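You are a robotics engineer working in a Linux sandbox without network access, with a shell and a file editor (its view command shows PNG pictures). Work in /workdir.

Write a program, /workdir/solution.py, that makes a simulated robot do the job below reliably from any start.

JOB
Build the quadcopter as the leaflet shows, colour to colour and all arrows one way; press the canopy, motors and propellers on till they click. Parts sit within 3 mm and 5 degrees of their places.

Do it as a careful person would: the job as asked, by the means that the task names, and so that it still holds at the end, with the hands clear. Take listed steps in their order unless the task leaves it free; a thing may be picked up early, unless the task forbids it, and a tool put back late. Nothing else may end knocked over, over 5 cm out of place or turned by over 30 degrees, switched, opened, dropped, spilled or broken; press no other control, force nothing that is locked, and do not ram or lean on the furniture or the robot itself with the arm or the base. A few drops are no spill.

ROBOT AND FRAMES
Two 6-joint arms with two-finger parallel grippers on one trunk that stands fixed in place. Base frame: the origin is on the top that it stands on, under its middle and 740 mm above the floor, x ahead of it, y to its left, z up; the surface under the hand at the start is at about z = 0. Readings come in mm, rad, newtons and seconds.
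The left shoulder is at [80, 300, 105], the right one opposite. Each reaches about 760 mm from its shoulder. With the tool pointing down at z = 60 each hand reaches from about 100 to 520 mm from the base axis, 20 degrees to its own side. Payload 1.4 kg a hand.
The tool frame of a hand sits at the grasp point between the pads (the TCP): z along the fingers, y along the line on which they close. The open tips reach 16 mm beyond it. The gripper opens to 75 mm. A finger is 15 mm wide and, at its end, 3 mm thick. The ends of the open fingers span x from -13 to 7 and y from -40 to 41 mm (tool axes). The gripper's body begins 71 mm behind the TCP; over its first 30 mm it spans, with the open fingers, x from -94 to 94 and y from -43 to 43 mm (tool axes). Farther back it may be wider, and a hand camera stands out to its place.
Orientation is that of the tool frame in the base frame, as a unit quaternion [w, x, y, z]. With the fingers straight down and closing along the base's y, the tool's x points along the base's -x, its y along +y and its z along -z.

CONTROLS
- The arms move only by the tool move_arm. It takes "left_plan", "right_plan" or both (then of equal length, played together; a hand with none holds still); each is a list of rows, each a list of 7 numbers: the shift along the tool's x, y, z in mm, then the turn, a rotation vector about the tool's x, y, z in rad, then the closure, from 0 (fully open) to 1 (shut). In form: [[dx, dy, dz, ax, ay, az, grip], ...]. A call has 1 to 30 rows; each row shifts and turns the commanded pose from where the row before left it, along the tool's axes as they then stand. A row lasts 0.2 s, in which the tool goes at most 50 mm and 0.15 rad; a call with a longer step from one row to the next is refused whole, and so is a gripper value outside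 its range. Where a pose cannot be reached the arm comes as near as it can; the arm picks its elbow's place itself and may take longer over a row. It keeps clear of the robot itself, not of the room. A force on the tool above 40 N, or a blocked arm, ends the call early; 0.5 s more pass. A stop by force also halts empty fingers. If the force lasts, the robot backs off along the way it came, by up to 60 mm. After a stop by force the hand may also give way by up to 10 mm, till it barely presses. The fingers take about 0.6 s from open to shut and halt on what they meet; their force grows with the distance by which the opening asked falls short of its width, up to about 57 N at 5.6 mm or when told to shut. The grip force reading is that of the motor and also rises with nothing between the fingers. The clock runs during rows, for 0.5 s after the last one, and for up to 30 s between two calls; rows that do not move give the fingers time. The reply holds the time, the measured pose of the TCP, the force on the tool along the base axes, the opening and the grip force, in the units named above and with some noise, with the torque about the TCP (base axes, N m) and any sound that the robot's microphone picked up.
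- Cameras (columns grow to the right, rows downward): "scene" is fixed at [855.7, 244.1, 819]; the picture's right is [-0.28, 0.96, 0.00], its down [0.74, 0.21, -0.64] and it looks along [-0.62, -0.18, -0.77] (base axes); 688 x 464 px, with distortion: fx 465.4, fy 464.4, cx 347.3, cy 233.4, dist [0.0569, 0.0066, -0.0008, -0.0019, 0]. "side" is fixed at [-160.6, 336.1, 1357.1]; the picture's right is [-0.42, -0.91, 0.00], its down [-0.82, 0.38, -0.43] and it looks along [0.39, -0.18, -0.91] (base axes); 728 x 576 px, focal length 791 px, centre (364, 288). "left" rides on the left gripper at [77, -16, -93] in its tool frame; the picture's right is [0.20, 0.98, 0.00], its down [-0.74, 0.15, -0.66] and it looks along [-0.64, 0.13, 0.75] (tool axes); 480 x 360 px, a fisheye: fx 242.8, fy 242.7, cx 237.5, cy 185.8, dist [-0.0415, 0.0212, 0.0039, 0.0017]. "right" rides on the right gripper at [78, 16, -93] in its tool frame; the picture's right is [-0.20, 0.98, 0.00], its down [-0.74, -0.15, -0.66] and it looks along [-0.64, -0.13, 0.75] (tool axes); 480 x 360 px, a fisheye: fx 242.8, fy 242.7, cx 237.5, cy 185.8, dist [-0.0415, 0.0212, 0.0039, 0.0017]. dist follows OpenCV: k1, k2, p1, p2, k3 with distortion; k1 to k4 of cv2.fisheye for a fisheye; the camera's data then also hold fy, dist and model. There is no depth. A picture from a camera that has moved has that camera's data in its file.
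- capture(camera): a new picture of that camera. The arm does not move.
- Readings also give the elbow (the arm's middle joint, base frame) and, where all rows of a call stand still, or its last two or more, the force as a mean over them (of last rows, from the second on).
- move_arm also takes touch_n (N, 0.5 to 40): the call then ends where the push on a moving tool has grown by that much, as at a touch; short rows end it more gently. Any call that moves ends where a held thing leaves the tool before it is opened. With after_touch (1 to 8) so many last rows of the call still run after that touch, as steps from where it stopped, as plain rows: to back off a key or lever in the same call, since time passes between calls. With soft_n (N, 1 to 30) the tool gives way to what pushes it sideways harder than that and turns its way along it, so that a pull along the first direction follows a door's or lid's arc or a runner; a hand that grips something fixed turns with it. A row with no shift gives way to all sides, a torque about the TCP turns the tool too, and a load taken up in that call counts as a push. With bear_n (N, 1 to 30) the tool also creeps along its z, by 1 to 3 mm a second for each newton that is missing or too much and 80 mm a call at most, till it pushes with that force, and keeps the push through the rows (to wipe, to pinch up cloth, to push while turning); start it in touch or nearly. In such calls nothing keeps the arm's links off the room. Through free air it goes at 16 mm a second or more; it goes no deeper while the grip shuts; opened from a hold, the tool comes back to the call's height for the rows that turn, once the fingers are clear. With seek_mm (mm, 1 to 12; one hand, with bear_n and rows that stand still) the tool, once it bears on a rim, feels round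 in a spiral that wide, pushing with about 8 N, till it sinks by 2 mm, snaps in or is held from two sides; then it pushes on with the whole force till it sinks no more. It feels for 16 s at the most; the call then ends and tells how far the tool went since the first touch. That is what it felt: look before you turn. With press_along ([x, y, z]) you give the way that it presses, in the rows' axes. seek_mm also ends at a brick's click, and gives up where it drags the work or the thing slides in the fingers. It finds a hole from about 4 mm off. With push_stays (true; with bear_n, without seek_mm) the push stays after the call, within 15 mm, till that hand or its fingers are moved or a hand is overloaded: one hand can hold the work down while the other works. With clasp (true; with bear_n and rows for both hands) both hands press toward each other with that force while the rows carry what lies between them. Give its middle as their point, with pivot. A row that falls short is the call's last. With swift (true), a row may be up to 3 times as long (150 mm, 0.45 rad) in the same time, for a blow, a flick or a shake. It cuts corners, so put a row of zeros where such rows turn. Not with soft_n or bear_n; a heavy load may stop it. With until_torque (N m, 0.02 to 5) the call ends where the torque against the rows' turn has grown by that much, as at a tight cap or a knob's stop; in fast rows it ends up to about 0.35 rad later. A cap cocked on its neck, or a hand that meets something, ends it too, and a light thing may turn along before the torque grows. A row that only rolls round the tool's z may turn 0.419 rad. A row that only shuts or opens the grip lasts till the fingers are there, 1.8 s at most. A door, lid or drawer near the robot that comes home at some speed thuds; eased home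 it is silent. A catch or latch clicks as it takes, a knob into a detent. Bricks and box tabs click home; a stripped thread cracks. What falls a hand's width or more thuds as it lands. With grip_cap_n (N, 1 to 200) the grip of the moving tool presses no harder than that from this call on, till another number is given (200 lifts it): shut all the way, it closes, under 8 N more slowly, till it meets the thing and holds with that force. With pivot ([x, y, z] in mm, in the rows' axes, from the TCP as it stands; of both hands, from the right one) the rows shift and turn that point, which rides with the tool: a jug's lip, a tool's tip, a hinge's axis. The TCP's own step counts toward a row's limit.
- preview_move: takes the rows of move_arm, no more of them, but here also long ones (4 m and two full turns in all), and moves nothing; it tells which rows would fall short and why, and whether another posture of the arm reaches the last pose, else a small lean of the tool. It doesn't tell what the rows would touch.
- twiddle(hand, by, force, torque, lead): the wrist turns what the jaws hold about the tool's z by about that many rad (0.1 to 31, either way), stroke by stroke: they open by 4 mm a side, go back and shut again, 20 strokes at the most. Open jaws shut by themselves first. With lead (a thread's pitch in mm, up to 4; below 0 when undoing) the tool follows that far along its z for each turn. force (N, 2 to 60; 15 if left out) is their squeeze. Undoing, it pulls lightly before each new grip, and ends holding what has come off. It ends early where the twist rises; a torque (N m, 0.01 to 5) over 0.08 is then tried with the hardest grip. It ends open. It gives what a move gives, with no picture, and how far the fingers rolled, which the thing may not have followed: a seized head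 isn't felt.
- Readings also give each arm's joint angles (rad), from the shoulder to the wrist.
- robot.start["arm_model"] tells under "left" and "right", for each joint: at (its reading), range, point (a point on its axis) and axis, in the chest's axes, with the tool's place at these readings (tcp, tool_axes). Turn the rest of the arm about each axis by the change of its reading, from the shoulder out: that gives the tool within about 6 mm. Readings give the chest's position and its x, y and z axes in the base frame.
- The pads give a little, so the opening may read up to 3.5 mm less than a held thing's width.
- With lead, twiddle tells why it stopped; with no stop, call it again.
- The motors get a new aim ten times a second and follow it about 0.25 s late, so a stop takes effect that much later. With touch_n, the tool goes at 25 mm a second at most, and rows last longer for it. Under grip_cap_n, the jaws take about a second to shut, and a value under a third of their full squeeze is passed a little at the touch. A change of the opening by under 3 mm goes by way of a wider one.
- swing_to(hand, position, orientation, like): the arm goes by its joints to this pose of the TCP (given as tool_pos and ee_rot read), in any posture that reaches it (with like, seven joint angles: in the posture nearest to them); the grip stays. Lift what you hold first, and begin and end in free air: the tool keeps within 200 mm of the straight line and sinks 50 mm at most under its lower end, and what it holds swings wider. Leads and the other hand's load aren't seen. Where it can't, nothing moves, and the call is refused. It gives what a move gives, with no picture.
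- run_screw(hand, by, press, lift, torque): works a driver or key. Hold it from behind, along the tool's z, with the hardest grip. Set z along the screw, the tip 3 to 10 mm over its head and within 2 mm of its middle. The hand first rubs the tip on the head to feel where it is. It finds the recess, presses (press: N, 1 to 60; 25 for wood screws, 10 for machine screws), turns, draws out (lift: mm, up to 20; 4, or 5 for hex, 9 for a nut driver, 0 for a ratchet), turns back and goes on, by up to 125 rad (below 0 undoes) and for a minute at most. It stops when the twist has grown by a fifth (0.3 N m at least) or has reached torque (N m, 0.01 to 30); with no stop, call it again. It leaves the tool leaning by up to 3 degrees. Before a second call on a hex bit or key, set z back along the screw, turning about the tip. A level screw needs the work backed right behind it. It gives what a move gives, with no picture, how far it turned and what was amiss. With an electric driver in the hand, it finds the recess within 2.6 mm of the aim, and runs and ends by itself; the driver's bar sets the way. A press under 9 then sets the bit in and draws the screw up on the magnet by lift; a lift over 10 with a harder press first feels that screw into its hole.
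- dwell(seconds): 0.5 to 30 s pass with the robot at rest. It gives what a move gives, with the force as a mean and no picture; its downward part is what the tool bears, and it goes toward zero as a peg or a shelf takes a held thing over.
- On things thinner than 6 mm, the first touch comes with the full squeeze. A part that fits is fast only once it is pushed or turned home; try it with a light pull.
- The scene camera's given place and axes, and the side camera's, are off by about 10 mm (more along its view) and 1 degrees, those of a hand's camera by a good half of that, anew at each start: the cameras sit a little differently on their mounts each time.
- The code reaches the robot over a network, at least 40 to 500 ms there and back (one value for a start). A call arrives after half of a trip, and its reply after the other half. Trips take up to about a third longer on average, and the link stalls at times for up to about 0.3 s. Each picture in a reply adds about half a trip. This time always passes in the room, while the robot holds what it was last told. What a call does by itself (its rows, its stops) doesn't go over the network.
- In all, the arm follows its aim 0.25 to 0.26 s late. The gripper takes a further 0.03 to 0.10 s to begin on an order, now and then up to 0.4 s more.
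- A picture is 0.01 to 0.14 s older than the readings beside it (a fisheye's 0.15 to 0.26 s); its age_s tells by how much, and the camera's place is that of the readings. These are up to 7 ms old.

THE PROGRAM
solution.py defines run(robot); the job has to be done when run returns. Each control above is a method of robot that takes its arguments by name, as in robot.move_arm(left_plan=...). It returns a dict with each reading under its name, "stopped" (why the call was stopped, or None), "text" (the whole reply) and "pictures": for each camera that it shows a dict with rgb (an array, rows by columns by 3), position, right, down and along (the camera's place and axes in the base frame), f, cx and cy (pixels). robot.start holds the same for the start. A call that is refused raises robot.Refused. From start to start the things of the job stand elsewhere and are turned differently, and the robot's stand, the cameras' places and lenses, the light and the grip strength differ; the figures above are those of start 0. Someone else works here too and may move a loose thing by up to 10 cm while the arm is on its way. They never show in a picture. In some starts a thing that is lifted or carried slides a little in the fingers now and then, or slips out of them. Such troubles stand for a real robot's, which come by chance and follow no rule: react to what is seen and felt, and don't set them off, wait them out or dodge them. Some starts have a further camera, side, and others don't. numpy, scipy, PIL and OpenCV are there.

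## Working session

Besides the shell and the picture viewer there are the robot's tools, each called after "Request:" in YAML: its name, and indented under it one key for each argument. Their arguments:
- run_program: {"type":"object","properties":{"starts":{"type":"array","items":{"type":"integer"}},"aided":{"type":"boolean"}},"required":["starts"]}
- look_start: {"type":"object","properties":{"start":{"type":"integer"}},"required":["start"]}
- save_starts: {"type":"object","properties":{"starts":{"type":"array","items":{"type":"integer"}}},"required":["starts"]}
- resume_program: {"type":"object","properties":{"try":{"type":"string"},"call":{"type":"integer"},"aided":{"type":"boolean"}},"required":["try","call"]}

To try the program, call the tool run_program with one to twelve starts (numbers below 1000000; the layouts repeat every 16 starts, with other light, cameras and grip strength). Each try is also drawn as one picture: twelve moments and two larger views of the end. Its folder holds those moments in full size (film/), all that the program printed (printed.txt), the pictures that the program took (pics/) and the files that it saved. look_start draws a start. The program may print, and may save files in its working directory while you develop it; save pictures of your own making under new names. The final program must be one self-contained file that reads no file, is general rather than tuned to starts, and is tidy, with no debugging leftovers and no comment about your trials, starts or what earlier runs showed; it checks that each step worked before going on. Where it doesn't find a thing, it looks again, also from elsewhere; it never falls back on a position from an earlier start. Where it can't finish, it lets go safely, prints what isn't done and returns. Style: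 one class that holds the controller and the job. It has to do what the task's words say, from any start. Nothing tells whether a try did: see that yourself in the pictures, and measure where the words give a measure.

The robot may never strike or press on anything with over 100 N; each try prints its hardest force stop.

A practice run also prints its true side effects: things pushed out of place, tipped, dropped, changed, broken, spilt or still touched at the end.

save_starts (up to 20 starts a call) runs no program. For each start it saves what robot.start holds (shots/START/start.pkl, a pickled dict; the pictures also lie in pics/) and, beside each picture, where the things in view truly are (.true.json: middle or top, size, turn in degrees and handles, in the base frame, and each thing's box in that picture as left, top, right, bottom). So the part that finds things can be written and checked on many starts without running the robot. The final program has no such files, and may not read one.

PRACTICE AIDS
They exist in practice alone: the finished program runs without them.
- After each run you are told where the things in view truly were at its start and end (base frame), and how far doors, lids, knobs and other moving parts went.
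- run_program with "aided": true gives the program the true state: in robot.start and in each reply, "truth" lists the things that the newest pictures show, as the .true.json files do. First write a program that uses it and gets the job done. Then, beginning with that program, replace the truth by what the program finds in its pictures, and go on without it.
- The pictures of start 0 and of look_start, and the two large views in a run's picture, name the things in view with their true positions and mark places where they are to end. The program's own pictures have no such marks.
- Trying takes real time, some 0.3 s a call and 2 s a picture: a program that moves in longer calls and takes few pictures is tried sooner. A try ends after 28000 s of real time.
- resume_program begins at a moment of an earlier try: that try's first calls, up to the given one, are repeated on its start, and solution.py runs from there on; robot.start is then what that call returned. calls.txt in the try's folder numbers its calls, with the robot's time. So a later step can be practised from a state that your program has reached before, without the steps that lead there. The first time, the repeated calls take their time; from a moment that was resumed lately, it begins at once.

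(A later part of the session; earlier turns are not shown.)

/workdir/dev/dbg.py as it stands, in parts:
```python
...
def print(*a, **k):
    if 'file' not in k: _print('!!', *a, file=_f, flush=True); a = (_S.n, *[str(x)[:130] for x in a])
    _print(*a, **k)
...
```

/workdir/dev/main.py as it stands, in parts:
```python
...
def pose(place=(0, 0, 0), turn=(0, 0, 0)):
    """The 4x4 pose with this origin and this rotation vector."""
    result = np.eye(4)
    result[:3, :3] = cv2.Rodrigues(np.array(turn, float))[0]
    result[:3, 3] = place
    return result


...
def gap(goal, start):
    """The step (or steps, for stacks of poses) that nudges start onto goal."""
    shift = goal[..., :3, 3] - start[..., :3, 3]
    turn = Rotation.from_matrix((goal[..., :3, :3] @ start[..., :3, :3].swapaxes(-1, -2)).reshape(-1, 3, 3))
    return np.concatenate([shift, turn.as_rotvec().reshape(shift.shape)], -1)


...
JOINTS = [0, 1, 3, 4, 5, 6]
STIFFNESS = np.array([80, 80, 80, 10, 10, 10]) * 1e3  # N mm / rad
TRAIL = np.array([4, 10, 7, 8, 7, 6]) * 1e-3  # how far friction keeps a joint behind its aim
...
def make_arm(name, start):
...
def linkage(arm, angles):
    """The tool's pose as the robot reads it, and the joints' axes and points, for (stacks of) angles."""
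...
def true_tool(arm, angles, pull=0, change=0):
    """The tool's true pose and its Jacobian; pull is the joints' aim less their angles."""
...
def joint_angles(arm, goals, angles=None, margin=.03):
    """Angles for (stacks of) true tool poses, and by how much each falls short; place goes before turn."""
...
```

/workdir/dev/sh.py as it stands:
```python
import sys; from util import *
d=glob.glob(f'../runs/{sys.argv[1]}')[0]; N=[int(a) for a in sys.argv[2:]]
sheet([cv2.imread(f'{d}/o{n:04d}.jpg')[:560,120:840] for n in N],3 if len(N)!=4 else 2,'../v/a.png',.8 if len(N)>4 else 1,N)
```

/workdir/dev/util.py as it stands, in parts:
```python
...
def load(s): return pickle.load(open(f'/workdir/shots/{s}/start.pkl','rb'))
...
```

```bash
cd /workdir/dev; grep -h "short by\|blocked" ../runs/021_start{22,27}/dbg.txt | grep -v preview | sed -E 's/ +/ /g' | cut -c1-330 | sed -n '1,2p;13,30p'; grep "PICK yellow prop" ../runs/021_start22/dbg.txt | head -4;  grep "PICK red prop\|PICK green mot" ../runs/021_start27/dbg.txt; ./lg 021_start26 370 378 | grep -v local
```

```text
333 l pick>settle>move [ 79.7 425.1 78.6] w 26.5 F [2 0 2] left hand out of reach, approached as far as the arm can: row 4 (row 4: the arm would meet the robot's body; short by 5.0 mm and 0.0 rad)
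347 l pick>settle>move [ 79.4 432.6 69.2] w 22.0 F [-2 1 2] left hand out of reach, approached as far as the arm can: row 7 (row 7: the arm would meet the robot's body; short by 7.0 mm and 0.017 rad)
152 l pick>settle>move [84.6 38.3 67.8] w 30.4 F [1 0 2] left hand out of reach, approached as far as the arm can: row 6 (row 6: the arm would meet the robot's body; short by 7.0 mm and 0.0 rad)
242 l pick>settle>move [138.3 398.6 64.1] w 16.0 F [-1 1 2] left hand out of reach, approached as far as the arm can: row 7 (row 7: the arm would meet the robot's body; short by 4.0 mm and 0.0 rad)
254 l pick>settle>move [137.3 403. 54.1] w 11.0 F [0 1 2] left hand out of reach, approached as far as the arm can: row 9 (row 9: the arm would meet the robot's body; short by 6.0 mm and 0.017 rad)
262 l pick>settle>move [140.5 400.1 97.2] w 11.0 F [2 1 4] left hand out of reach, approached as far as the arm can: row 3 (row 3: the arm would meet the robot's body; short by 7.0 mm and 0.017 rad)
267 l pick>travel [169.1 421.7 103.9] w 74.9 F [-1 -2 -1] stops so far: 1 stopped in row 10 (left hand): the arm was blocked (arm near the robot's body); the commanded pose is now the measured one
!! red propeller: stopped in row 10 (left hand): the arm was blocked (arm near the robot's body); the commanded pose is now the measured one
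587 l secure>press_home>settle>move [148. 166.8 77.3] w 0.0 F [ 3 -1 1] left hand out of reach, approached as far as the arm can: row 16 (row 16: the arm would meet the robot's body; short by 2.0 mm and 0.07 rad) stops so far: 1
== PICK yellow propeller left [ 81.3 424.5   0.3] tilt 0.4 lean 10 10 q [-1.7 -0.2  2.5  1.   1.5  0.4] (0.3s)
== PICK yellow propeller left [ 81.7 423.9   0.8] tilt 0.5 lean 30 32 q [-1.6  0.3  2.2  1.2  1.5  0.4] (0.4s)
== PICK yellow propeller left [ 81.7 423.9   0.8] tilt 0.5 lean 30 30 q [-1.8  0.2  2.3  1.2  1.4  0.3] (0.4s)
== PICK yellow propeller left [ 81.8 423.9   0.9] tilt 0.6 lean 30 30 q [-1.8  0.2  2.3  1.2  1.4  0.3] (0.3s)
== PICK green motor left [81.8 39.8 -1.3] tilt 0.1 lean 10 10 q [1.3 0.3 1.9 1.1 1.4 0.8] (0.3s)
== PICK green motor right [81.7 39.9 -1.4] tilt 0.1 lean 20 20 q [1.2 0.3 1.9 0.9 1.2 1.5] (0.3s)
== PICK red propeller left [147.9 379.6   7.4] tilt 91.3 lean 108 108 q [-0.9 -0.1  2.4  1.1  1.8  0.9] (0.2s)
== PICK red propeller left [148.3 380.3   7.4] tilt 87.5 lean 107 107 q [-1.1  0.2  2.3  1.2  1.6  0.8] (0.3s)
== PICK red propeller left [148.2 380.5   7. ] tilt 87.6 lean 108 108 q [-0.4 -0.2  2.5  1.2  1.7 -1.7] (0.2s)
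== PICK red propeller left [147.9 380.4   6.7] tilt 87.7 lean 107 107 q [ 0.  -0.2  2.6  1.1  1.9 -1.3] (0.2s)
== PICK red propeller left [147.9 380.4   6.7] tilt 87.7 lean 107 107 q [-1.1  0.2  2.3  1.2  1.6  0.8] (0.2s)
== PICK red propeller right [334.3  35.9   6.9] tilt 89.3 lean 73 73 q [0.7 0.7 1.4 0.9 1.3 0.2] (0.3s)
== PICK red propeller right [343.6  22.5  -3.2] tilt 1.6 lean 10 10 q [0.8 0.7 1.3 1.  1.6 0. ] (0.3s)
== PICK red propeller right [299.1   8.6   7.3] tilt 90.2 lean 72 72 q [0.7 0.6 1.6 0.9 1.3 0.4] (0.3s)
== PICK red propeller right [ 241.3 -342.1    0.7] tilt 0.9 lean 0 0 q [-0.4 -0.1  2.4  0.9  1.6  0.6] (0.3s)
370 l pick>set_fingers [351.4 279.4 24.6] w 14.6 F [3 0 -1] 
371 l pick>rise [350.4 279.8 92.7] w 15.4 F [-1 0 -5] 
372 l pick LOOK ypr83
374 l travel [167.8 -82.2 97.5] w 12.0 F [-2 5 -3] rel [1.4 -0.6 40.6] tilt 0.5 yaw 30.2
375 l confirm LOOK fr78 ypr58
 TRUE [22. -18.3] [72.0, 90.0] tilt 2 yaw -148.0
!! yellow propeller: the frame is not where it was last seen
376 l recover>rise [167.8 -81.7 98.1] w 12.0 F [-1 2 -2] rel [25. -15.6 38.6] tilt 4.5 yaw 33.7
378 l recover LOOK fr76 ypr71
 TRUE [22. -18.3] [73.0, 90.0] tilt 2 yaw -149.0
```

```bash
cd /workdir/dev; head -2 ../runs/021_start31/dbg.txt; ./lg 021_start31 178 242 | grep -v "line_up\|settle" | cut -c1-120
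```

```text
camera left 0.92 [ 88.9 -18.2 -97.8]
camera right 0.96 [ 78.7  18.5 -83. ]
180 r travel [388.9 -20. 110.3] w 15.4 F [-5 -6 -3] rel [0.3 -0.9 63.4] tilt 1.7 yaw 120.3
181 r confirm LOOK fr90 gmo70 bmo?33 gpr90 ypr68
 local [-1. -0. 30.8] [-0.1 -0.6 0.6]
 TRUE [1.8 -0.3] [81.0, 112.0] tilt 2 yaw -34.0
183 r enter>confirm LOOK fr83 gmo56 bmo?33 gpr99 ypr55
 local [-1. -0.1 30.8] [-0.2 -0.6 0.6]
 TRUE [0.9 -0. ] [31.0, 61.0] tilt 1 yaw -34.0
190 r enter [390.8 -19.9 53.8] w 15.4 F [0 2 2] rel [-0.5 -1.1 6.8] tilt 1.6 yaw 119.8
191 r enter>lower [391.2 -18.7 53.2] w 15.4 F [2 1 2] rel [0.7 -1.8 6.3] tilt 1.3 yaw 119.6
192 r move [392.8 -16.9 64.1] w 15.4 F [-3 -3 -2] rel [2.2 -4.2 17.1] tilt 0.7 yaw 119.6
!! attempt 1 green motor
195 r enter>confirm LOOK fr83 gmo54 bmo?34 gpr96 ypr57
 local [-1.1 -0.1 30.9] [-0.3 -0.7 0.7]
 TRUE [-0.6 -1.7] [28.0, 58.0] tilt 0 yaw -34.0
202 r enter [389.3 -22.1 51.6] w 15.4 F [-9 -8 -2] rel [-1.6 0.5 4.7] tilt 1.0 yaw 119.4
203 r enter>lower [389.8 -20.5 51.2] w 15.4 F [1 1 1] rel [-0.1 -0.5 4.2] tilt 0.6 yaw 119.4
204 r move [390.3 -18.8 59.6] w 15.4 F [-2 -3 -2] rel [1.4 -1.6 12.6] tilt 0.4 yaw 119.4
!! attempt 2 green motor
206 r enter>confirm LOOK fr83 gmo56 bmo?32 gpr96 ypr56
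 local [-1.2 -0.1 31. ] [-0.4 -0.7 0.6]
 TRUE [-0.8 -2.7] [30.0, 60.0] tilt 0 yaw -35.0
214 r enter [392.4 -18.6 53.7] w 15.4 F [-4 -3 0] rel [0.4 -2.8 6.6] tilt 2.2 yaw 119.2
215 r enter>lower [392.2 -17.9 53.9] w 15.4 F [3 4 5] rel [1.1 -2.9 6.8] tilt 2.0 yaw 119.3
216 r move [394.3 -17.3 59.7] w 15.4 F [-2 -2 -3] rel [1.4 -5.2 12.7] tilt 1.6 yaw 119.1
!! attempt 3 green motor
219 r enter>confirm LOOK fr83 gmo55 bmo?35 gpr98 ypr58
 local [-1.2 -0.1 31. ] [-0.4 -0.5 0.7]
 TRUE [-2.3 -0.3] [31.0, 61.0] tilt 0 yaw -35.0
227 r enter [391.7 -18.4 54.1] w 15.4 F [1 -1 1] rel [1.2 -2.7 7. ] tilt 0.7 yaw 119.1
228 r enter>lower [391.4 -18.2 53.7] w 15.4 F [4 5 5] rel [1.5 -2.6 6.5] tilt 0.5 yaw 119.2
229 r move [393.9 -16.5 62.4] w 15.4 F [-2 -4 -1] rel [2.8 -5.8 15.3] tilt 0.4 yaw 119.1
!! attempt 4 green motor
232 r enter>confirm LOOK fr83 gmo55 bmo?32 gpr98 ypr59
 local [-1.2 -0.1 31. ] [-0.5 -0.5 0.7]
 TRUE [-1.3 -0.5] [29.0, 59.0] tilt 0 yaw -35.0
236 r enter [387.4 -20.1 52. ] w 15.4 F [-6 -7 -1] rel [0.7 2.2 4.9] tilt 1.4 yaw 119.9
237 r enter>lower [388.6 -20. 48.6] w 15.4 F [2 1 1] rel [0.6 0.9 1.5] tilt 1.1 yaw 119.7
238 r fasten>press [389.1 -20.3 45.8] w 15.4 F [0 0 3] rel [0.3 0.4 -1.3] tilt 1.1 yaw 119.7
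239 r fasten>press [388.8 -20. 44.3] w 15.4 F [2 2 6] rel [0.5 0.9 -2.8] tilt 1.4 yaw 119.7 heard: snap
240 r fasten>press [389.1 -18.5 44.9] w 15.4 F [-7 -6 -3] rel [1.9 0. -2.2] tilt 1.1 yaw 119.8
241 r let_go>draw_off>set_fingers [390.7 -19.5 46. ] w 27.4 F [-3 -3 -2] 
242 r let_go>draw_off [392.1 -18. 71.9] w 27.4 F [-2 -3 -2] 
```

```bash
cd /workdir/dev; export OMP_NUM_THREADS=1; cat > j1.py <<'EOF'
import sys,pickle,glob
from main import *
np.set_printoptions(precision=1,suppress=True,linewidth=220)
st,log=pickle.load(open(glob.glob(f'../runs/*{sys.argv[1]}/log.pkl')[0],'rb')); h=sys.argv[2]; a,b=map(int,sys.argv[3:5])
arm=make_arm(h,st); q=np.array(st[h+'_joint angles'])[JOINTS]; cmd=linkage(arm,q)[0]; arm.errors*=0; aim=q
for n,(k,kw,r) in enumerate(log,1):
    if k=='swing_to' and kw['hand']==h: cmd=pose(kw['position'],Rotation.from_quat(np.roll(kw['orientation'],-1)).as_rotvec())
    if h+'_plan' in kw and k=='move_arm':
        for row in kw[h+'_plan']: cmd=cmd@pose(row[:3],row[3:6])
        q=np.array(r[h+'_joint angles'])[JOINTS]
        if a<=n<=b:
            aim=joint_angles(arm,cmd,q,0)[0]; print(n,(q*1000).astype(int),'aim-q',((aim-q)*1000).round().astype(int),len(kw[h+'_plan']))
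EOF
python j1.py 021_start31 right 180 203;  ./lg 021_start31 182 203 | grep "line_up\|settle" | cut -c1-120; python sh.py 021_start26 368 372 375
```

```text
180 [  763   710   920  1499  1539 -1318] aim-q [ -2  15 -17  17   0  -5] 1
182 [  764   723  1098  1333  1538 -1316] aim-q [ 0 10  6 -7 -1 -4] 11
184 [  764   723  1094  1332  1541 -1314] aim-q [ 0 -2  2 -1  0 -5] 16
185 [  764   724  1086  1340  1538 -1314] aim-q [ 0 -3  5 -4  0 -3] 16
186 [  763   724  1077  1347  1539 -1316] aim-q [ 1 -2  7 -8  2 -1] 16
187 [  763   724  1070  1351  1534 -1316] aim-q [ 0 -2  4 -4  2 -3] 16
188 [  761   724  1063  1354  1534 -1318] aim-q [ 1 -2  5 -2  2  0] 16
189 [  761   724  1056  1367  1531 -1316] aim-q [ 0 -2  5 -8  1 -4] 16
190 [  761   768  1049  1368  1532 -1316] aim-q [ 0  9  5 -5  0 -3] 18
191 [  761   768  1051  1361  1532 -1312] aim-q [ -1  -3  30 -32   2  -6] 9
192 [  761   768  1004  1396  1532 -1312] aim-q [-1 -3  8  0  1 -2] 4
193 [  763   735  1087  1339  1534 -1318] aim-q [  4 -25  17 -17   8  -6] 3
194 [  761   737  1086  1339  1532 -1318] aim-q [  2 -28  19 -17   5  -1] 3
196 [  764   730  1096  1330  1534 -1318] aim-q [  3 -26  17 -13  10  -1] 3
197 [  761   723  1107  1339  1536 -1316] aim-q [  2 -21   8   1   9  -3] 3
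198 [  764   721  1084  1332  1536 -1316] aim-q [  3 -19   8 -14   3  -3] 3
199 [  763   721  1108  1325  1536 -1316] aim-q [ 0 -5  5  3  3 -3] 3
200 [  761   721  1105  1326  1538 -1314] aim-q [ 1 -5  3 -5 -1 -4] 16
201 [  761   721  1103  1326  1531 -1312] aim-q [-1 -5  2 -4 -3 -5] 16
202 [  759   740  1103  1328  1531 -1311] aim-q [ 2  9  1 -6  0 -4] 9
203 [  759   738  1107  1319  1531 -1309] aim-q [ -1  -2  22 -22   0  -5] 7
182 r enter>settle [389.1 -20.2 60. ] w 15.4 F [0 1 2] rel [-0.1 -0.2 13.1] tilt 0.2 yaw 120.0
184 r enter>line_up [390.7 -19.1 61. ] w 15.4 F [0 0 0] rel [0.7 -2.3 14.1] tilt 0.6 yaw 119.9
185 r enter>line_up [389.3 -19. 62.7] w 15.4 F [0 1 0] rel [1.2 -0.8 15.8] tilt 0.3 yaw 120.0
186 r enter>line_up [390.8 -19.5 65.1] w 15.4 F [2 1 0] rel [0.3 -2.2 18.2] tilt 0.5 yaw 120.0
187 r enter>line_up [390.9 -18.2 66.5] w 15.4 F [0 0 0] rel [1.7 -2.6 19.6] tilt 0.7 yaw 120.0
188 r enter>line_up [392.2 -18. 68.1] w 15.4 F [-1 -1 -1] rel [1.6 -4.1 21.2] tilt 0.9 yaw 120.0
189 r enter>line_up [390.7 -18.8 69.7] w 15.4 F [-4 -3 -2] rel [1.2 -2.2 22.8] tilt 0.6 yaw 119.9
193 r enter>settle [390.1 -20. 57.3] w 15.4 F [6 6 1] rel [-0.1 -1. 10.4] tilt 0.3 yaw 119.9
194 r enter>settle [390.4 -20.2 57.2] w 15.4 F [1 2 1] rel [-0.3 -1.2 10.3] tilt 0.4 yaw 119.9
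196 r enter>settle [389.9 -19.4 57.4] w 15.4 F [5 6 1] rel [1. -1.1 10.5] tilt 0.3 yaw 120.1
197 r enter>settle [388.2 -23.7 57.6] w 15.4 F [-3 -3 -2] rel [-3. 1.9 10.6] tilt 0.7 yaw 119.7
198 r enter>settle [391.8 -17.7 64. ] w 15.4 F [2 2 0] rel [2.3 -3.9 17. ] tilt 0.9 yaw 119.9
199 r enter>settle [389.6 -20.4 58.6] w 15.4 F [3 2 1] rel [0.1 -0.7 11.6] tilt 0.2 yaw 119.9
200 r enter>line_up [390.9 -21.8 59.5] w 15.4 F [-1 -1 -1] rel [-1.6 -1.7 12.5] tilt 0.2 yaw 119.6
201 r enter>line_up [389.4 -20.3 59.3] w 15.4 F [-3 -2 -2] rel [0.4 -0.5 12.3] tilt 0.4 yaw 119.6[ WARN:0@0.009] global loadsave.cpp:275 findDecoder imread_('../runs/021_start26/o0368.jpg'): can't open/read file: check file path/integrity
Traceback (most recent call last):
  File "/workdir/dev/sh.py", line 3, in <module>
    sheet([cv2.imread(f'{d}/o{n:04d}.jpg')[:560,120:840] for n in N],3 if len(N)!=4 else 2,'../v/a.png',.8 if len(N)>4 else 1,N)
           ~~~~~~~~~~~~~~~~~~~~~~~~~~~~~~~^^^^^^^^^^^^^^
TypeError: 'NoneType' object is not subscriptable
```

```bash
cd /workdir/dev; ./lg 021_start26 360 372 | cut -c1-140; ls ../runs/021_start26/o03[5-7]*; python sh.py 021_start26 $(ls ../runs/021_start26/o03[67]* | sed -E 's/.*o0([0-9]+).jpg/\1/' | head -6)
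```

```text
360 r secure>press_home>draw_off [291. 38. 97.3] w 0.0 F [-4 -5 -3] 
361 r secure>press_home>draw_off>rise [291.3 38. 97.7] w 0.0 F [-1 -2 0] 
== SITS green propeller True [-0.3 0.7 1.1] tilt 0.5 yaw -44.2
362 r pick>plan>choose>take_turn>park>travel [220.9 -417. 130. ] w 0.0 F [4 -1 2] 
== PICK yellow propeller left [351.6 279.2 3.9] tilt 0.4 lean 0 0 q [0.1 0.3 1.9 1. 1.5 0.1]
364 l pick>travel [349.7 276.5 90.4] w 75.0 F [-5 1 -2] 
365 l pick>confirm LOOK ypr89
366 l pick>settle [350.9 279.3 46.3] w 26.8 F [1 -1 3] 
367 l pick>confirm LOOK ypr79
368 l pick>settle [350.6 278.3 23.6] w 26.8 F [0 1 2] 
369 l pick>settle [350.8 278.3 23.9] w 26.8 F [3 0 -1] 
370 l pick>set_fingers [351.4 279.4 24.6] w 14.6 F [3 0 -1] 
371 l pick>rise [350.4 279.8 92.7] w 15.4 F [-1 0 -5] 
372 l pick LOOK ypr83
 local [-3. -0.4 18.9] [-0.9 -1. 5.7]
../runs/021_start26/o0351.jpg
../runs/021_start26/o0356.jpg
../runs/021_start26/o0365.jpg
../runs/021_start26/o0367.jpg
../runs/021_start26/o0372.jpg
../runs/021_start26/o0375.jpg
../runs/021_start26/o0378.jpg
```

View /workdir/v/a.png

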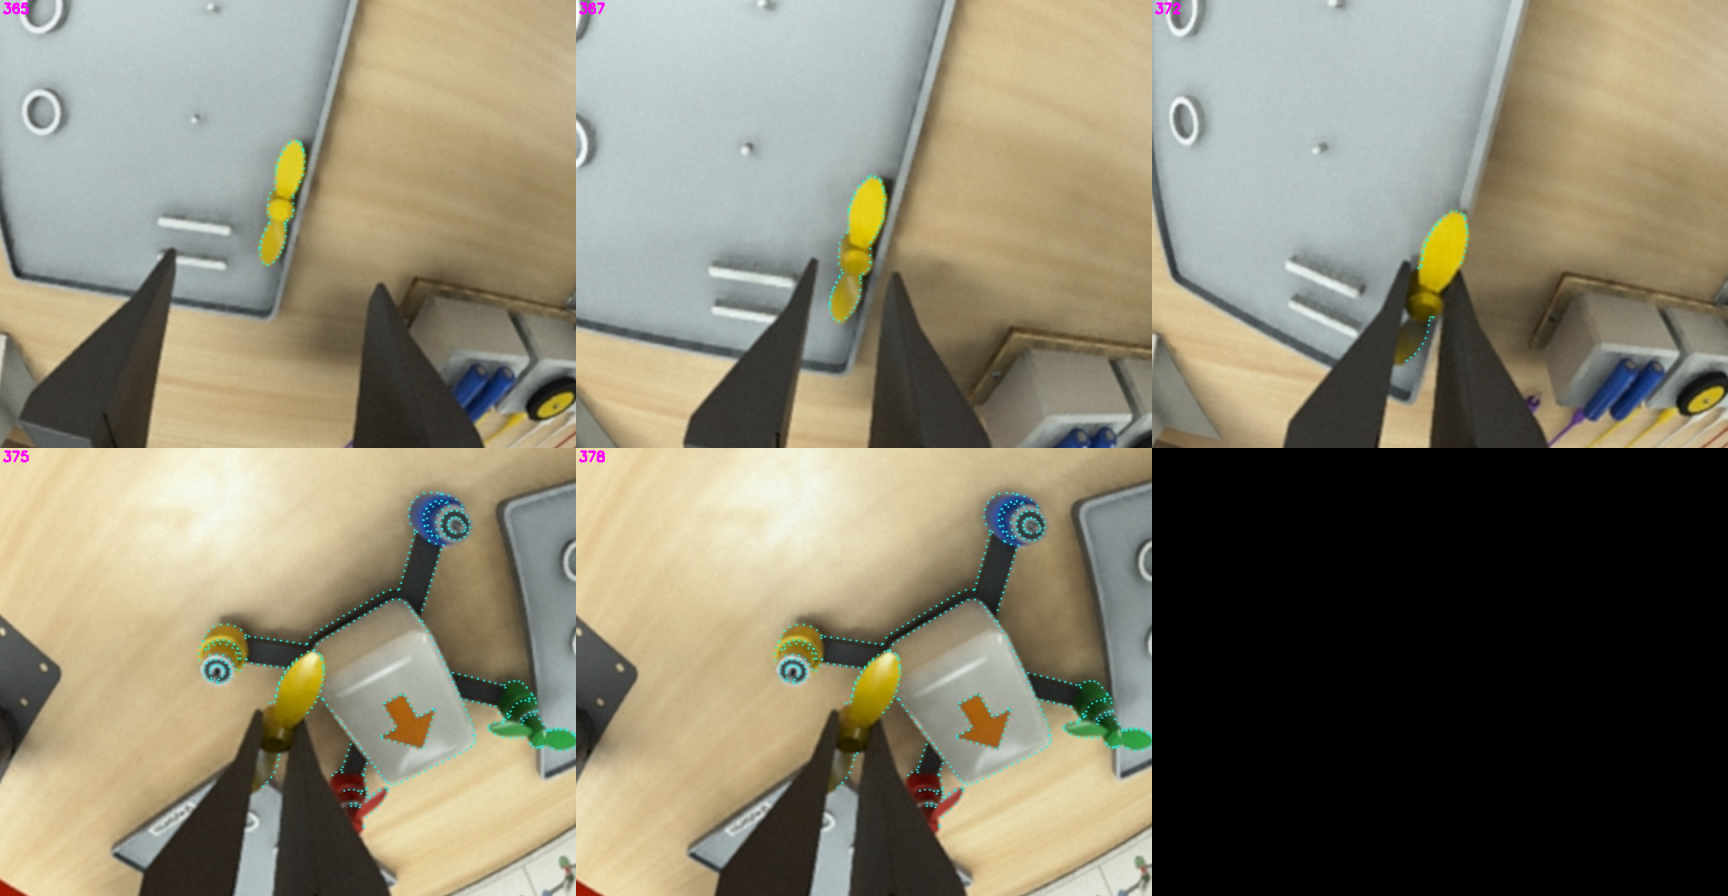

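```bash
cd /workdir/dev; export OMP_NUM_THREADS=1; for f in ../runs/02[01]*/dbg.txt; do awk '/== PICK/{k=($3=="battery"||$3=="board"||$3=="canopy")?$3:$4} /pick>set_fingers/{for(i=1;i<=NF;i++) if($i=="w") print k,$(i+1)}' $f; done | sort | uniq -c | awk '{printf "%s:%s x%s; ",$2,$3,$1}'; echo; python j1.py 021_start31 right 262 302; ls ../runs/021_start31/film; grep -n "^19[0-9]\|^28[05]" ../runs/021_start31/calls.txt | cut -c1-60 | head -3; python sh.py 021_start31 183 195 $(grep LOOK ../runs/021_start31/dbg.txt | awk '$1>268{print $1; exit}')
```

```text
battery:0.0 x1; battery:26.8 x1; battery:26.9 x1; battery:27.0 x6; battery:27.1 x1; battery:28.0 x1; board:18.9 x1; board:19.0 x4; board:19.1 x1; board:20.9 x2; board:21.0 x1; canopy:54.1 x4; canopy:54.2 x5; canopy:54.3 x3; motor:15.2 x1; motor:15.3 x2; motor:15.4 x18; motor:15.5 x4; motor:15.6 x10; propeller:0.4 x2; propeller:11.8 x9; propeller:11.9 x13; propeller:12.0 x12; propeller:12.1 x1; propeller:14.6 x1; 
262 [ 454  -44 2135  789 1522  -51] aim-q [  4  16 -23  -4   5  -7] 3
264 [ 452  -49 2135  787 1520  -51] aim-q [  3   0 -23  -4  -2  -8] 3
265 [ 452  -47 2135  787 1520  -51] aim-q [  3  18 -24  -4  -2  -8] 3
266 [ 452  -47 2131  787 1520  -51] aim-q [  3  19 -21  -4  -2  -8] 3
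267 [ 450  -61 2143  768 1515  -51] aim-q [  3   7 -10   0  -1  -7] 16
268 [ 449  -75 2152  761 1513  -51] aim-q [ 2  7 -8 -3 -2 -7] 16
269 [ 449  -91 2164  745 1510  -51] aim-q [ -1  10 -11   4  -3  -7] 16
270 [ 445 -105 2178  737 1511  -51] aim-q [  4   8 -12   1   1  -7] 16
271 [ 445 -120 2192  726 1510  -49] aim-q [  1   8 -13  -1  -5  -9] 16
272 [ 447 -133 2203  712 1510  -49] aim-q [  0   6 -10  -1  -1  -7] 16
273 [ 445 -148 2215  700 1513  -49] aim-q [  3   8 -11   0  -2  -7] 16
274 [ 445 -112 2218  709 1515  -49] aim-q [  0  33  -2 -10  -4  -7] 14
275 [ 445 -124 2234  691 1515  -49] aim-q [  2  35  22 -24  -2  -7] 10
276 [ 443 -161 2227  719 1513  -47] aim-q [  1   2 -24   8   0  -9] 4
277 [ 454  -52 2140  784 1524  -51] aim-q [  4  23 -30  13   3 -13] 4
278 [ 450  -52 2135  787 1515  -51] aim-q [  5  24 -26  11  -4  -9] 3
280 [ 450  -66 2145  771 1517  -51] aim-q [  1   9 -10  -2  -4  -7] 16
281 [ 449  -77 2152  761 1518  -51] aim-q [ 3  6 -7 -3 -2 -7] 16
282 [ 449  -91 2161  752 1515  -51] aim-q [  1   9 -10  -2  -1  -7] 16
283 [ 447 -103 2171  744 1511  -52] aim-q [  2   7 -10  -3   2  -6] 16
284 [ 447 -113 2176  735 1513  -52] aim-q [ 0  5 -6 -3 -3 -7] 16
285 [ 447 -126 2187  731 1510  -51] aim-q [  0   8 -12  -5  -1  -8] 16
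286 [ 445 -136 2192  717 1513  -51] aim-q [ 2  5 -6 -3 -2 -7] 16
287 [ 443  -93 2199  717 1513  -52] aim-q [ 2 36 -8 -2 -1 -6] 16
288 [ 442  -94 2204  710 1513  -52] aim-q [  1  26  31 -38  -2  -7] 10
289 [ 440 -131 2192  738 1511  -52] aim-q [  2   5 -22   8   0  -8] 4
290 [ 447  -52 2140  773 1518  -52] aim-q [ 10  21 -28  19   8  -8] 3
292 [ 447  -65 2150  764 1515  -52] aim-q [  1   8 -12   2  -2  -7] 16
293 [ 445  -75 2157  756 1515  -52] aim-q [ 3  7 -7 -1  0 -7] 16
294 [ 443  -89 2168  744 1510  -52] aim-q [  3  10 -12   3   0  -7] 16
295 [ 442 -101 2178  735 1511  -52] aim-q [  3   8 -11   3   0  -7] 16
296 [ 442 -113 2185  731 1506  -52] aim-q [ 1  8 -9 -2 -1 -7] 16
297 [ 442 -126 2192  723 1510  -52] aim-q [ 0  8 -8 -4 -3 -7] 16
298 [ 440 -140 2201  716 1511  -54] aim-q [  4  10 -11  -3  -1  -5] 16
299 [ 436  -96 2203  723 1510  -56] aim-q [ 5 32 -4 -9  0 -5] 15
300 [ 436 -101 2211  714 1510  -56] aim-q [  0  29  27 -35  -2  -7] 10
301 [ 435 -138 2199  744 1510  -56] aim-q [  3   4 -23   7  -2  -7] 4
302 [ 452  -56 2140  780 1522  -49] aim-q [  7  22 -25  10   4  -5] 4
00_0s.png
01_38s.png
02_75s.png
03_139s.png
04_197s.png
05_278s.png
06_388s.png
07_539s.png
08_706s.png
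09_870s.png
10_1019s.png
11_1132s.png
190:190 356.6 s move_arm
191:191 359.0 s move_arm
192:192 360.5 s move_arm
```

View /workdir/v/a.png

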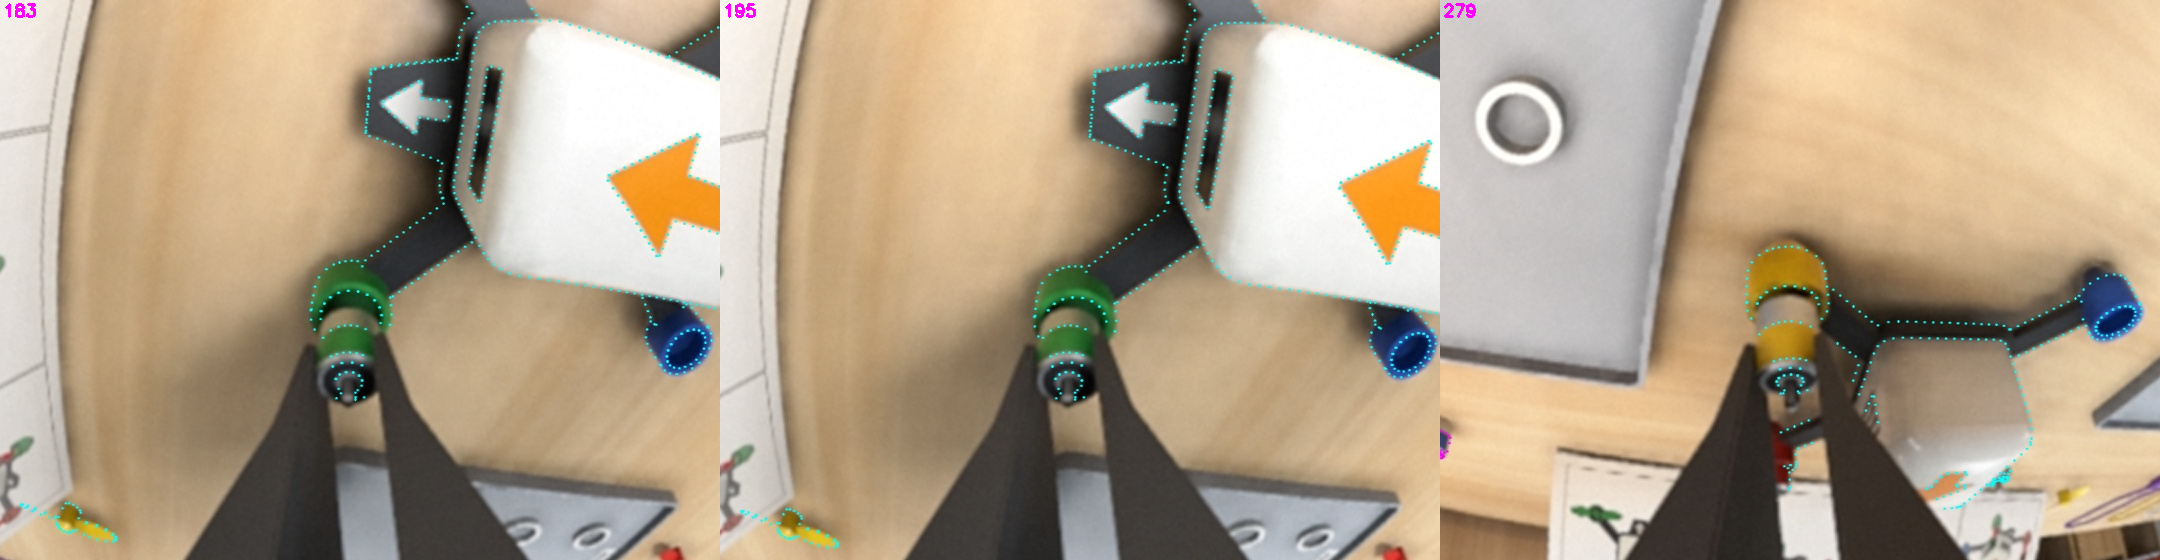

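```bash
cd /workdir/dev; export OMP_NUM_THREADS=1; cat > j2.py <<'EOF'
import sys,pickle,glob
from main import *
np.set_printoptions(precision=1,suppress=True,linewidth=220)
def drift(run,h):
    st,log=pickle.load(open(glob.glob(f'../runs/*{run}/log.pkl')[0],'rb'))
    arm=make_arm(h,st); q=np.array(st[h+'_joint angles'])[JOINTS]; cmd=linkage(arm,q)[0]; arm.errors*=0; out=[]
    for n,(k,kw,r) in enumerate(log,1):
        if k=='swing_to' and kw['hand']==h: cmd=pose(kw['position'],Rotation.from_quat(np.roll(kw['orientation'],-1)).as_rotvec())
        if h+'_plan' in kw and k=='move_arm':
            for row in kw[h+'_plan']: cmd=cmd@pose(row[:3],row[3:6])
            q=np.array(r[h+'_joint angles'])[JOINTS]; J=true_tool(arm,q)[1]
            aim=q-J.T@np.r_[r[h+'_force'],np.array(r[h+'_wrist_torque'])*1e3]/STIFFNESS
            out.append([n,*(gap(linkage(arm,aim)[0],cmd)*[1,1,1,1e3,1e3,1e3])])
    return np.array(out)
if __name__=='__main__':
  for run in sys.argv[1:]:
    for h in('left','right'):
        o=drift(run,h); print(run,h)
        for c in np.array_split(o,max(len(o)//22,1)): print('  ',int(c[0,0]),int(c[-1,0]),np.median(c[:,1:],0))
EOF
python j2.py 021_start31 021_start16
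```

```text
021_start31 left
   3 497 [ -2.9  -2.3   0.6 -11.2  11.9   1.4]
021_start31 right
   1 61 [-0.  -0.   2.1  2.9  1.2 -0.9]
   62 99 [-0.7 -1.2  0.7 -6.8  4.2  2.3]
   100 131 [ 0.2  0.1  0.7  0.2 -2.1  0. ]
   132 163 [ 0.6  0.3 -0.6  4.4  0.1 -0.1]
   164 196 [ 1.5 -1.   0.7 -6.  -4.4 -3.4]
   197 221 [  4.6   2.1   1.    7.3 -15.6  -4.1]
   222 248 [-0.7 -1.5  1.2 -7.1  5.3 -8.4]
   249 276 [  0.3  -5.1  -1.2 -14.4   2.   -8.3]
   277 301 [ -8.7  -6.   -2.4 -16.6  24.9 -10.8]
   302 326 [ -5.4  -6.5  -1.6 -19.9  15.5  -8.9]
   327 358 [  0.   -4.7  -1.4 -18.6  -8.7  -6.3]
   359 390 [ 0.2  1.8  0.3  6.6  4.6 -5.4]
   391 421 [ -9.6  -5.5  -0.6 -19.1  44.8  -2.8]
   423 455 [  3.3   6.1   0.6  19.8 -20.9   0.9]
   456 524 [-2.7  1.7 -0.1  3.7  8.3 -3. ]
   526 558 [-1.1 -0.7  0.1 -9.7  5.1 -1.4]
021_start16 left
   3 61 [ 2.2 -0.6  1.6 -7.4 -9.1  0.8]
   62 96 [  5.1  -0.4   2.5  -4.1 -18.3   1.8]
   97 125 [  3.6  -2.    2.8 -12.2 -19.    3.7]
   126 158 [ 2.4  0.9  1.6 -1.5 -2.1  2.6]
   159 191 [  5.1  -1.    2.4  -9.  -26.4  -0.8]
   193 248 [ 15.5  -7.7   6.  -39.5 -67.8  -0.4]
   250 281 [ 0.5  0.7  0.7 -3.6 -3.2  3.2]
   283 312 [ 0.6  0.5  0.5 -1.  -5.  -0.5]
   315 342 [  5.    1.1   1.6  -0.5 -20.1   4.3]
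021_start16 right
   1 237 [ 2.   4.2  1.1 20.8 -9.5 -0.6]
   344 378 [ 0.6  2.   1.4 11.4  1.3 -2.7]
```

```bash
cd /workdir/dev; export OMP_NUM_THREADS=1; cat > j3.py <<'EOF'
import sys,pickle,glob
from main import *
np.set_printoptions(precision=1,suppress=True,linewidth=220)
def drift(run,h,model=lambda row:row):
    st,log=pickle.load(open(glob.glob(f'../runs/*{run}/log.pkl')[0],'rb'))
    arm=make_arm(h,st); q=np.array(st[h+'_joint angles'])[JOINTS]; cmd=linkage(arm,q)[0]; arm.errors*=0; out=[]
    for n,(k,kw,r) in enumerate(log,1):
        if k=='swing_to' and kw['hand']==h: cmd=pose(kw['position'],Rotation.from_quat(np.roll(kw['orientation'],-1)).as_rotvec())
        if h+'_plan' in kw and k=='move_arm':
            for row in kw[h+'_plan']: row=model(row); cmd=cmd@pose(row[:3],row[3:6])
            q=np.array(r[h+'_joint angles'])[JOINTS]; J=true_tool(arm,q)[1]
            pull=-J.T@np.r_[r[h+'_force'],np.array(r[h+'_wrist_torque'])*1e3]/STIFFNESS
            out.append([n,*q*1e3,*(joint_angles(arm,cmd,q,0)[0]-q)*1e3,*pull*1e3,len(kw[h+'_plan'])])
    return np.array(out)
if __name__=='__main__':
    o=drift(*sys.argv[1:3]); a,b,c=map(int,sys.argv[3:6])
    for r in o[(o[:,0]>=a)&(o[:,0]<=b)][::c].round().astype(int): print(r[0],r[1:7],'mine',r[7:13],'wrench',r[13:19],'diff',r[13:19]-r[7:13])
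EOF
python j3.py 021_start31 right 100 300 6; python j3.py 021_start16 left 186 200 2
```

```text
100 [ 590 -105 2267 1016 1518 1127] mine [  8   3   9 -14   0   4] wrench [ -2   2  -1 -31  15   1] diff [-10  -1 -10 -17  15  -3]
108 [  963  -257  2164  1255  1499 -1630] mine [  3  -5   4  13  -4 -12] wrench [  1   0   3  26 -12   1] diff [-2  5 -1 13 -8 13]
119 [ 543  506 1367 1288 1524  293] mine [ -1   7  12 -13  -2  -2] wrench [ 0  5  3 -8  2  0] diff [ 1 -2 -9  5  4  2]
126 [ 541  543 1431 1208 1520  288] mine [-1 16  9 -6  2  0] wrench [  2  12   2 -46  -5   3] diff [  3  -4  -7 -40  -7   3]
132 [ 536  532 1349 1300 1515  284] mine [ -1 -14 -13  13   1   0] wrench [ 1 -5 -2 22 -6 -1] diff [ 2  9 11  9 -7 -1]
142 [ 826  885  958  773 1552   42] mine [  5  -5  19 -17  -4  -5] wrench [ 0 11 17 97 -1 -7] diff [ -5  16  -2 114   3  -2]
151 [ 368  204 1904  538 1470 -126] mine [  1  12   7 -15  -4  -1] wrench [ 1 10  7  3 -2  3] diff [ 0 -2  0 18  2  4]
158 [ 368  202 1913  517 1461 -122] mine [-1 -4  0 -2 -2 -2] wrench [  2  -2  -8 -44  -3   1] diff [  3   2  -8 -42  -1   3]
164 [ 368  227 1939  480 1466 -119] mine [ 0 -1  1  1  0 -2] wrench [-1 -1 -1 -2  5  1] diff [-1  0 -2 -3  5  3]
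174 [ -87 -258 2429 1004 1532  581] mine [  1   2  11 -14   5  -7] wrench [ -1   2   0 -45  11   1] diff [ -2   0 -11 -31   6   8]
184 [  764   723  1094  1332  1541 -1314] mine [ 0 -2  2 -1  0 -5] wrench [-2 -2 -1  3 11 -3] diff [-2  0 -3  4 11  2]
190 [  761   768  1049  1368  1532 -1316] mine [ 0  9  5 -5  0 -3] wrench [-6 10  9 24  7  5] diff [-6  1  4 29  7  8]
197 [  761   723  1107  1339  1536 -1316] mine [  2 -21   8   1   9  -3] wrench [ -1 -14 -19 -85  14  -7] diff [ -3   7 -27 -86   5  -4]
203 [  759   738  1107  1319  1531 -1309] mine [ -1  -2  22 -22   0  -5] wrench [-2  7  8 32  1  8] diff [ -1   9 -14  54   1  13]
210 [  759   730  1058  1360  1527 -1311] mine [ 0 -6  7 -4 -1 -5] wrench [  2  -2  -9 -70   5 -16] diff [  2   4 -16 -66   6 -11]
216 [  757   780   997  1398  1524 -1309] mine [ 1 -5 -7 11  0 -4] wrench [ -1 -14 -15 -58  12 -13] diff [ -2  -9  -8 -69  12  -9]
223 [  759   721  1079  1335  1531 -1312] mine [ 2 -6  6 -4 -3 -4] wrench [  2  -7  -7 -23  -6  -5] diff [  0  -1 -13 -19  -3  -1]
229 [  761   745  1047  1354  1531 -1304] mine [ 1 -6  3  5 -2 -7] wrench [  8  -8 -14 -84 -12 -13] diff [  7  -2 -17 -89 -10  -6]
236 [  763   742  1096  1335  1529 -1312] mine [-2  8  6 -6 -4 -7] wrench [   9  -13  -32 -215   -4  -35] diff [  11  -21  -38 -209    0  -28]
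242 [  759   749  1004  1405  1527 -1312] mine [ 1 -8 -4  8 -1 -7] wrench [  3  -8 -13 -71  -1 -15] diff [  2   0  -9 -79   0  -8]
252 [1314  948  777 1075 1494  -80] mine [  2 -38  35 -16 -13  -6] wrench [ -4   4  14 119   7  -2] diff [ -6  42 -21 135  20   4]
261 [ 450  -44 2136  789 1520  -51] mine [  4  16 -23  -4  -1  -7] wrench [ -2  -8 -17 -73   7  -9] diff [ -6 -24   6 -69   8  -2]
268 [ 449  -75 2152  761 1513  -51] mine [ 2  7 -8 -3 -2 -7] wrench [  3   3  10  52 -15   9] diff [  1  -4  18  55 -13  16]
274 [ 445 -112 2218  709 1515  -49] mine [  0  33  -2 -10  -4  -7] wrench [  0  10  -4 -99   0  -1] diff [  0 -23  -2 -89   4   6]
281 [ 449  -77 2152  761 1518  -51] mine [ 3  6 -7 -3 -2 -7] wrench [-1  2 10 60  5  0] diff [-4 -4 17 63  7  7]
287 [ 443  -93 2199  717 1513  -52] mine [ 2 36 -8 -2 -1 -6] wrench [ -2  12  11 -15   7  -6] diff [ -4 -24  19 -13   8   0]
294 [ 443  -89 2168  744 1510  -52] mine [  3  10 -12   3   0  -7] wrench [ 1  1  5 29 -6  3] diff [-2 -9 17 26 -6 10]
300 [ 436 -101 2211  714 1510  -56] mine [  0  29  27 -35  -2  -7] wrench [-6 33 46 91 31 -9] diff [ -6   4  19 126  33  -2]
188 [ 637  394 1339 1236 1414 -595] mine [  5  12 -15   9  -7  -4] wrench [  -5  -19  -41 -220   16  -35] diff [ -10  -31  -26 -229   23  -31]
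191 [ 637  864  834 1302 1408 -592] mine [ 1 13  5 -8 -9  2] wrench [  0  -4  -9 -65  -2  -6] diff [ -1 -17 -14 -57   7  -8]
194 [ 637  866  829 1304 1412 -593] mine [ 2  0 -5  0 -5  1] wrench [ -4  -3 -11 -95   8 -10] diff [ -6  -3  -6 -95  13 -11]
196 [ 637  866  862 1279 1412 -592] mine [  4   0   6 -13  -1   0] wrench [  3  20  25 139  -8  12] diff [ -1  20  19 152  -7  12]
198 [ 637  866  836 1299 1408 -590] mine [  1 -17  10 -10  -9   9] wrench [ -4  11  24 186   7  16] diff [ -5  28  14 196  16   7]
```

```bash
cd /workdir/dev; export OMP_NUM_THREADS=1; cat > j4.py <<'EOF'
import sys,pickle,glob
from main import *
np.set_printoptions(precision=1,suppress=True,linewidth=220)
def drift(run,h):
    st,log=pickle.load(open(glob.glob(f'../runs/*{run}/log.pkl')[0],'rb'))
    arm=make_arm(h,st); q=np.array(st[h+'_joint angles'])[JOINTS]; cmd=linkage(arm,q)[0]; arm.errors*=0; out=[]; aim=q; sim=q
    for n,(k,kw,r) in enumerate(log,1):
        if k=='swing_to' and kw['hand']==h: cmd=pose(kw['position'],Rotation.from_quat(np.roll(kw['orientation'],-1)).as_rotvec())
        if h+'_plan' in kw and k=='move_arm':
            lim=9; el=9
            for row in kw[h+'_plan']:
                cmd=cmd@pose(row[:3],row[3:6]); aim=joint_angles(arm,cmd,aim,-.1)[0]; sim=np.clip(sim,aim-TRAIL,aim+TRAIL); lim=min(lim,np.minimum(aim-arm.low,arm.high-aim).min()); el=min(el,aim[2])
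            q=np.array(r[h+'_joint angles'])[JOINTS]
            out.append([n,*(gap(linkage(arm,q)[0],linkage(arm,sim)[0])*[1,1,1,1e3,1e3,1e3]),*cmd[:3,3],lim*1e3,el*1e3,len(kw[h+'_plan'])])
    return np.array(out)
if __name__=='__main__':
    o=drift(*sys.argv[1:3]); a,b,c=map(int,sys.argv[3:6]); o=o[(o[:,0]>=a)&(o[:,0]<=b)]
    for i in range(0,len(o),c): r=o[i:i+c]; print(int(r[0,0]),np.median(r[:,1:7],0),np.median(r[:,7:10],0).astype(int),'lim,elbow',r[:,10:12].min(0).astype(int),int(r[:,12].sum()))
EOF
python j4.py 021_start31 right 0 560 12
```

```text
1 [ 0.  -0.2 -0.7 -2.7  4.2 -0. ] [247 -91 134] lim,elbow [ 20 404] 125
46 [ 0.4 -0.4 -0.8  2.   3.5 -1.9] [ 349 -100   38] lim,elbow [ 24 394] 97
62 [ 0.2  0.1  1.5  3.5 -1.6 -0.3] [355 -12  59] lim,elbow [ 18 777] 130
82 [-0.7  0.6 -0.5  1.8  1.1  0.2] [ 285 -205   64] lim,elbow [ 179 1332] 75
100 [-0.3 -0.1 -0.4 -2.   4.1 -2.3] [ 201 -148   53] lim,elbow [ 106 1225] 120
119 [ 0.3  0.4  2.2  3.3 -2.   0. ] [ 352 -100   52] lim,elbow [ 127 1237] 95
132 [ 0.2 -0.3 -2.7 -2.4  6.1 -1.4] [432 113  61] lim,elbow [155 468] 95
151 [-1.5  0.4  0.5  0.8  2.3 -1.7] [ 422 -146   58] lim,elbow [ 833 1765] 160
164 [ 0.5  0.3 -0.2  2.  -0.2 -2. ] [ 398 -155   63] lim,elbow [ 20 903] 110
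184 [ 1.1 -0.2  2.4  0.6 -1.3 -4.9] [399 -26  62] lim,elbow [ 140 1012] 136
197 [ 0.8 -1.2 -2.5 -6.4  5.3 -7.6] [399 -26  61] lim,elbow [ 155 1066] 113
210 [ 1.7 -1.1 -2.4 -5.8  3.3 -9.9] [400 -25  64] lim,elbow [127 990] 152
223 [  1.7  -1.   -3.5  -7.7   4.5 -11.2] [400 -24  64] lim,elbow [ 168 1051] 146
236 [  2.2  -0.2   1.7  -1.9  -6.9 -10.9] [394 -25  47] lim,elbow [ 28 256] 91
252 [ -3.9  -2.2  -2.3  -3.4   5.8 -10.1] [ 304 -172   58] lim,elbow [107 275] 85
268 [ -3.7  -3.1  -0.7   0.1   1.8 -12.3] [ 304 -173   60] lim,elbow [ 738 2109] 147
281 [ -3.1  -3.3  -0.2   0.5   1.2 -13. ] [ 305 -173   61] lim,elbow [ 741 2112] 161
294 [ -3.6  -3.3  -0.2  -0.2   1.5 -12.6] [ 305 -174   60] lim,elbow [ 741 2114] 148
307 [ -3.6  -3.5  -0.2   1.2   3.4 -12.1] [ 305 -173   61] lim,elbow [ 723 2108] 160
320 [ -3.8  -3.2  -0.3   1.6   4.  -11. ] [ 304 -174   60] lim,elbow [ 740 2113] 147
333 [-3.4 -3.   0.1  5.6 -0.2 -8.4] [ 302 -178   54] lim,elbow [  79 1005] 130
348 [-1.4  0.6  0.5  1.5 -2.  -1.8] [ 482 -345   47] lim,elbow [  73 1013] 78
366 [-1.2  0.1 -0.4  1.4  1.3 -0.5] [275 -55  59] lim,elbow [ 18 957] 117
382 [-0.1  0.2 -2.2 -3.3  1.4  0.2] [ 350 -100   71] lim,elbow [  91 1072] 143
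402 [-0.1  0.4  0.3 -1.5 -3.3 -0.1] [ 425 -145   70] lim,elbow [  66 1035] 85
418 [ 0.1  0.  -0.9 -0.8 -0.3 -3.3] [263 -56  70] lim,elbow [215 997] 102
436 [-0.   0.1  0.3  1.8 -2.5 -1.5] [394 -30  68] lim,elbow [ 226 1021] 69
453 [-1.   0.4  0.4  0.   2.7 -1.9] [ 307 -176   72] lim,elbow [ 167 1061] 80
508 [-0.8  0.7 -1.4  1.2  3.4 -0.3] [ 305 -176   57] lim,elbow [ 276 1704] 67
523 [-1.1  0.7 -0.7 -0.   2.  -3.7] [ 275 -155   69] lim,elbow [ 214 1456] 106
542 [-0.3  0.4 -1.7 -1.8  2.3 -5. ] [276 -60  76] lim,elbow [ 209 1441] 55
558 [ -0.3  -1.4  -0.2 -11.5  -7.1  -5.3] [ 224 -411  131] lim,elbow [ 168 1490] 14
```

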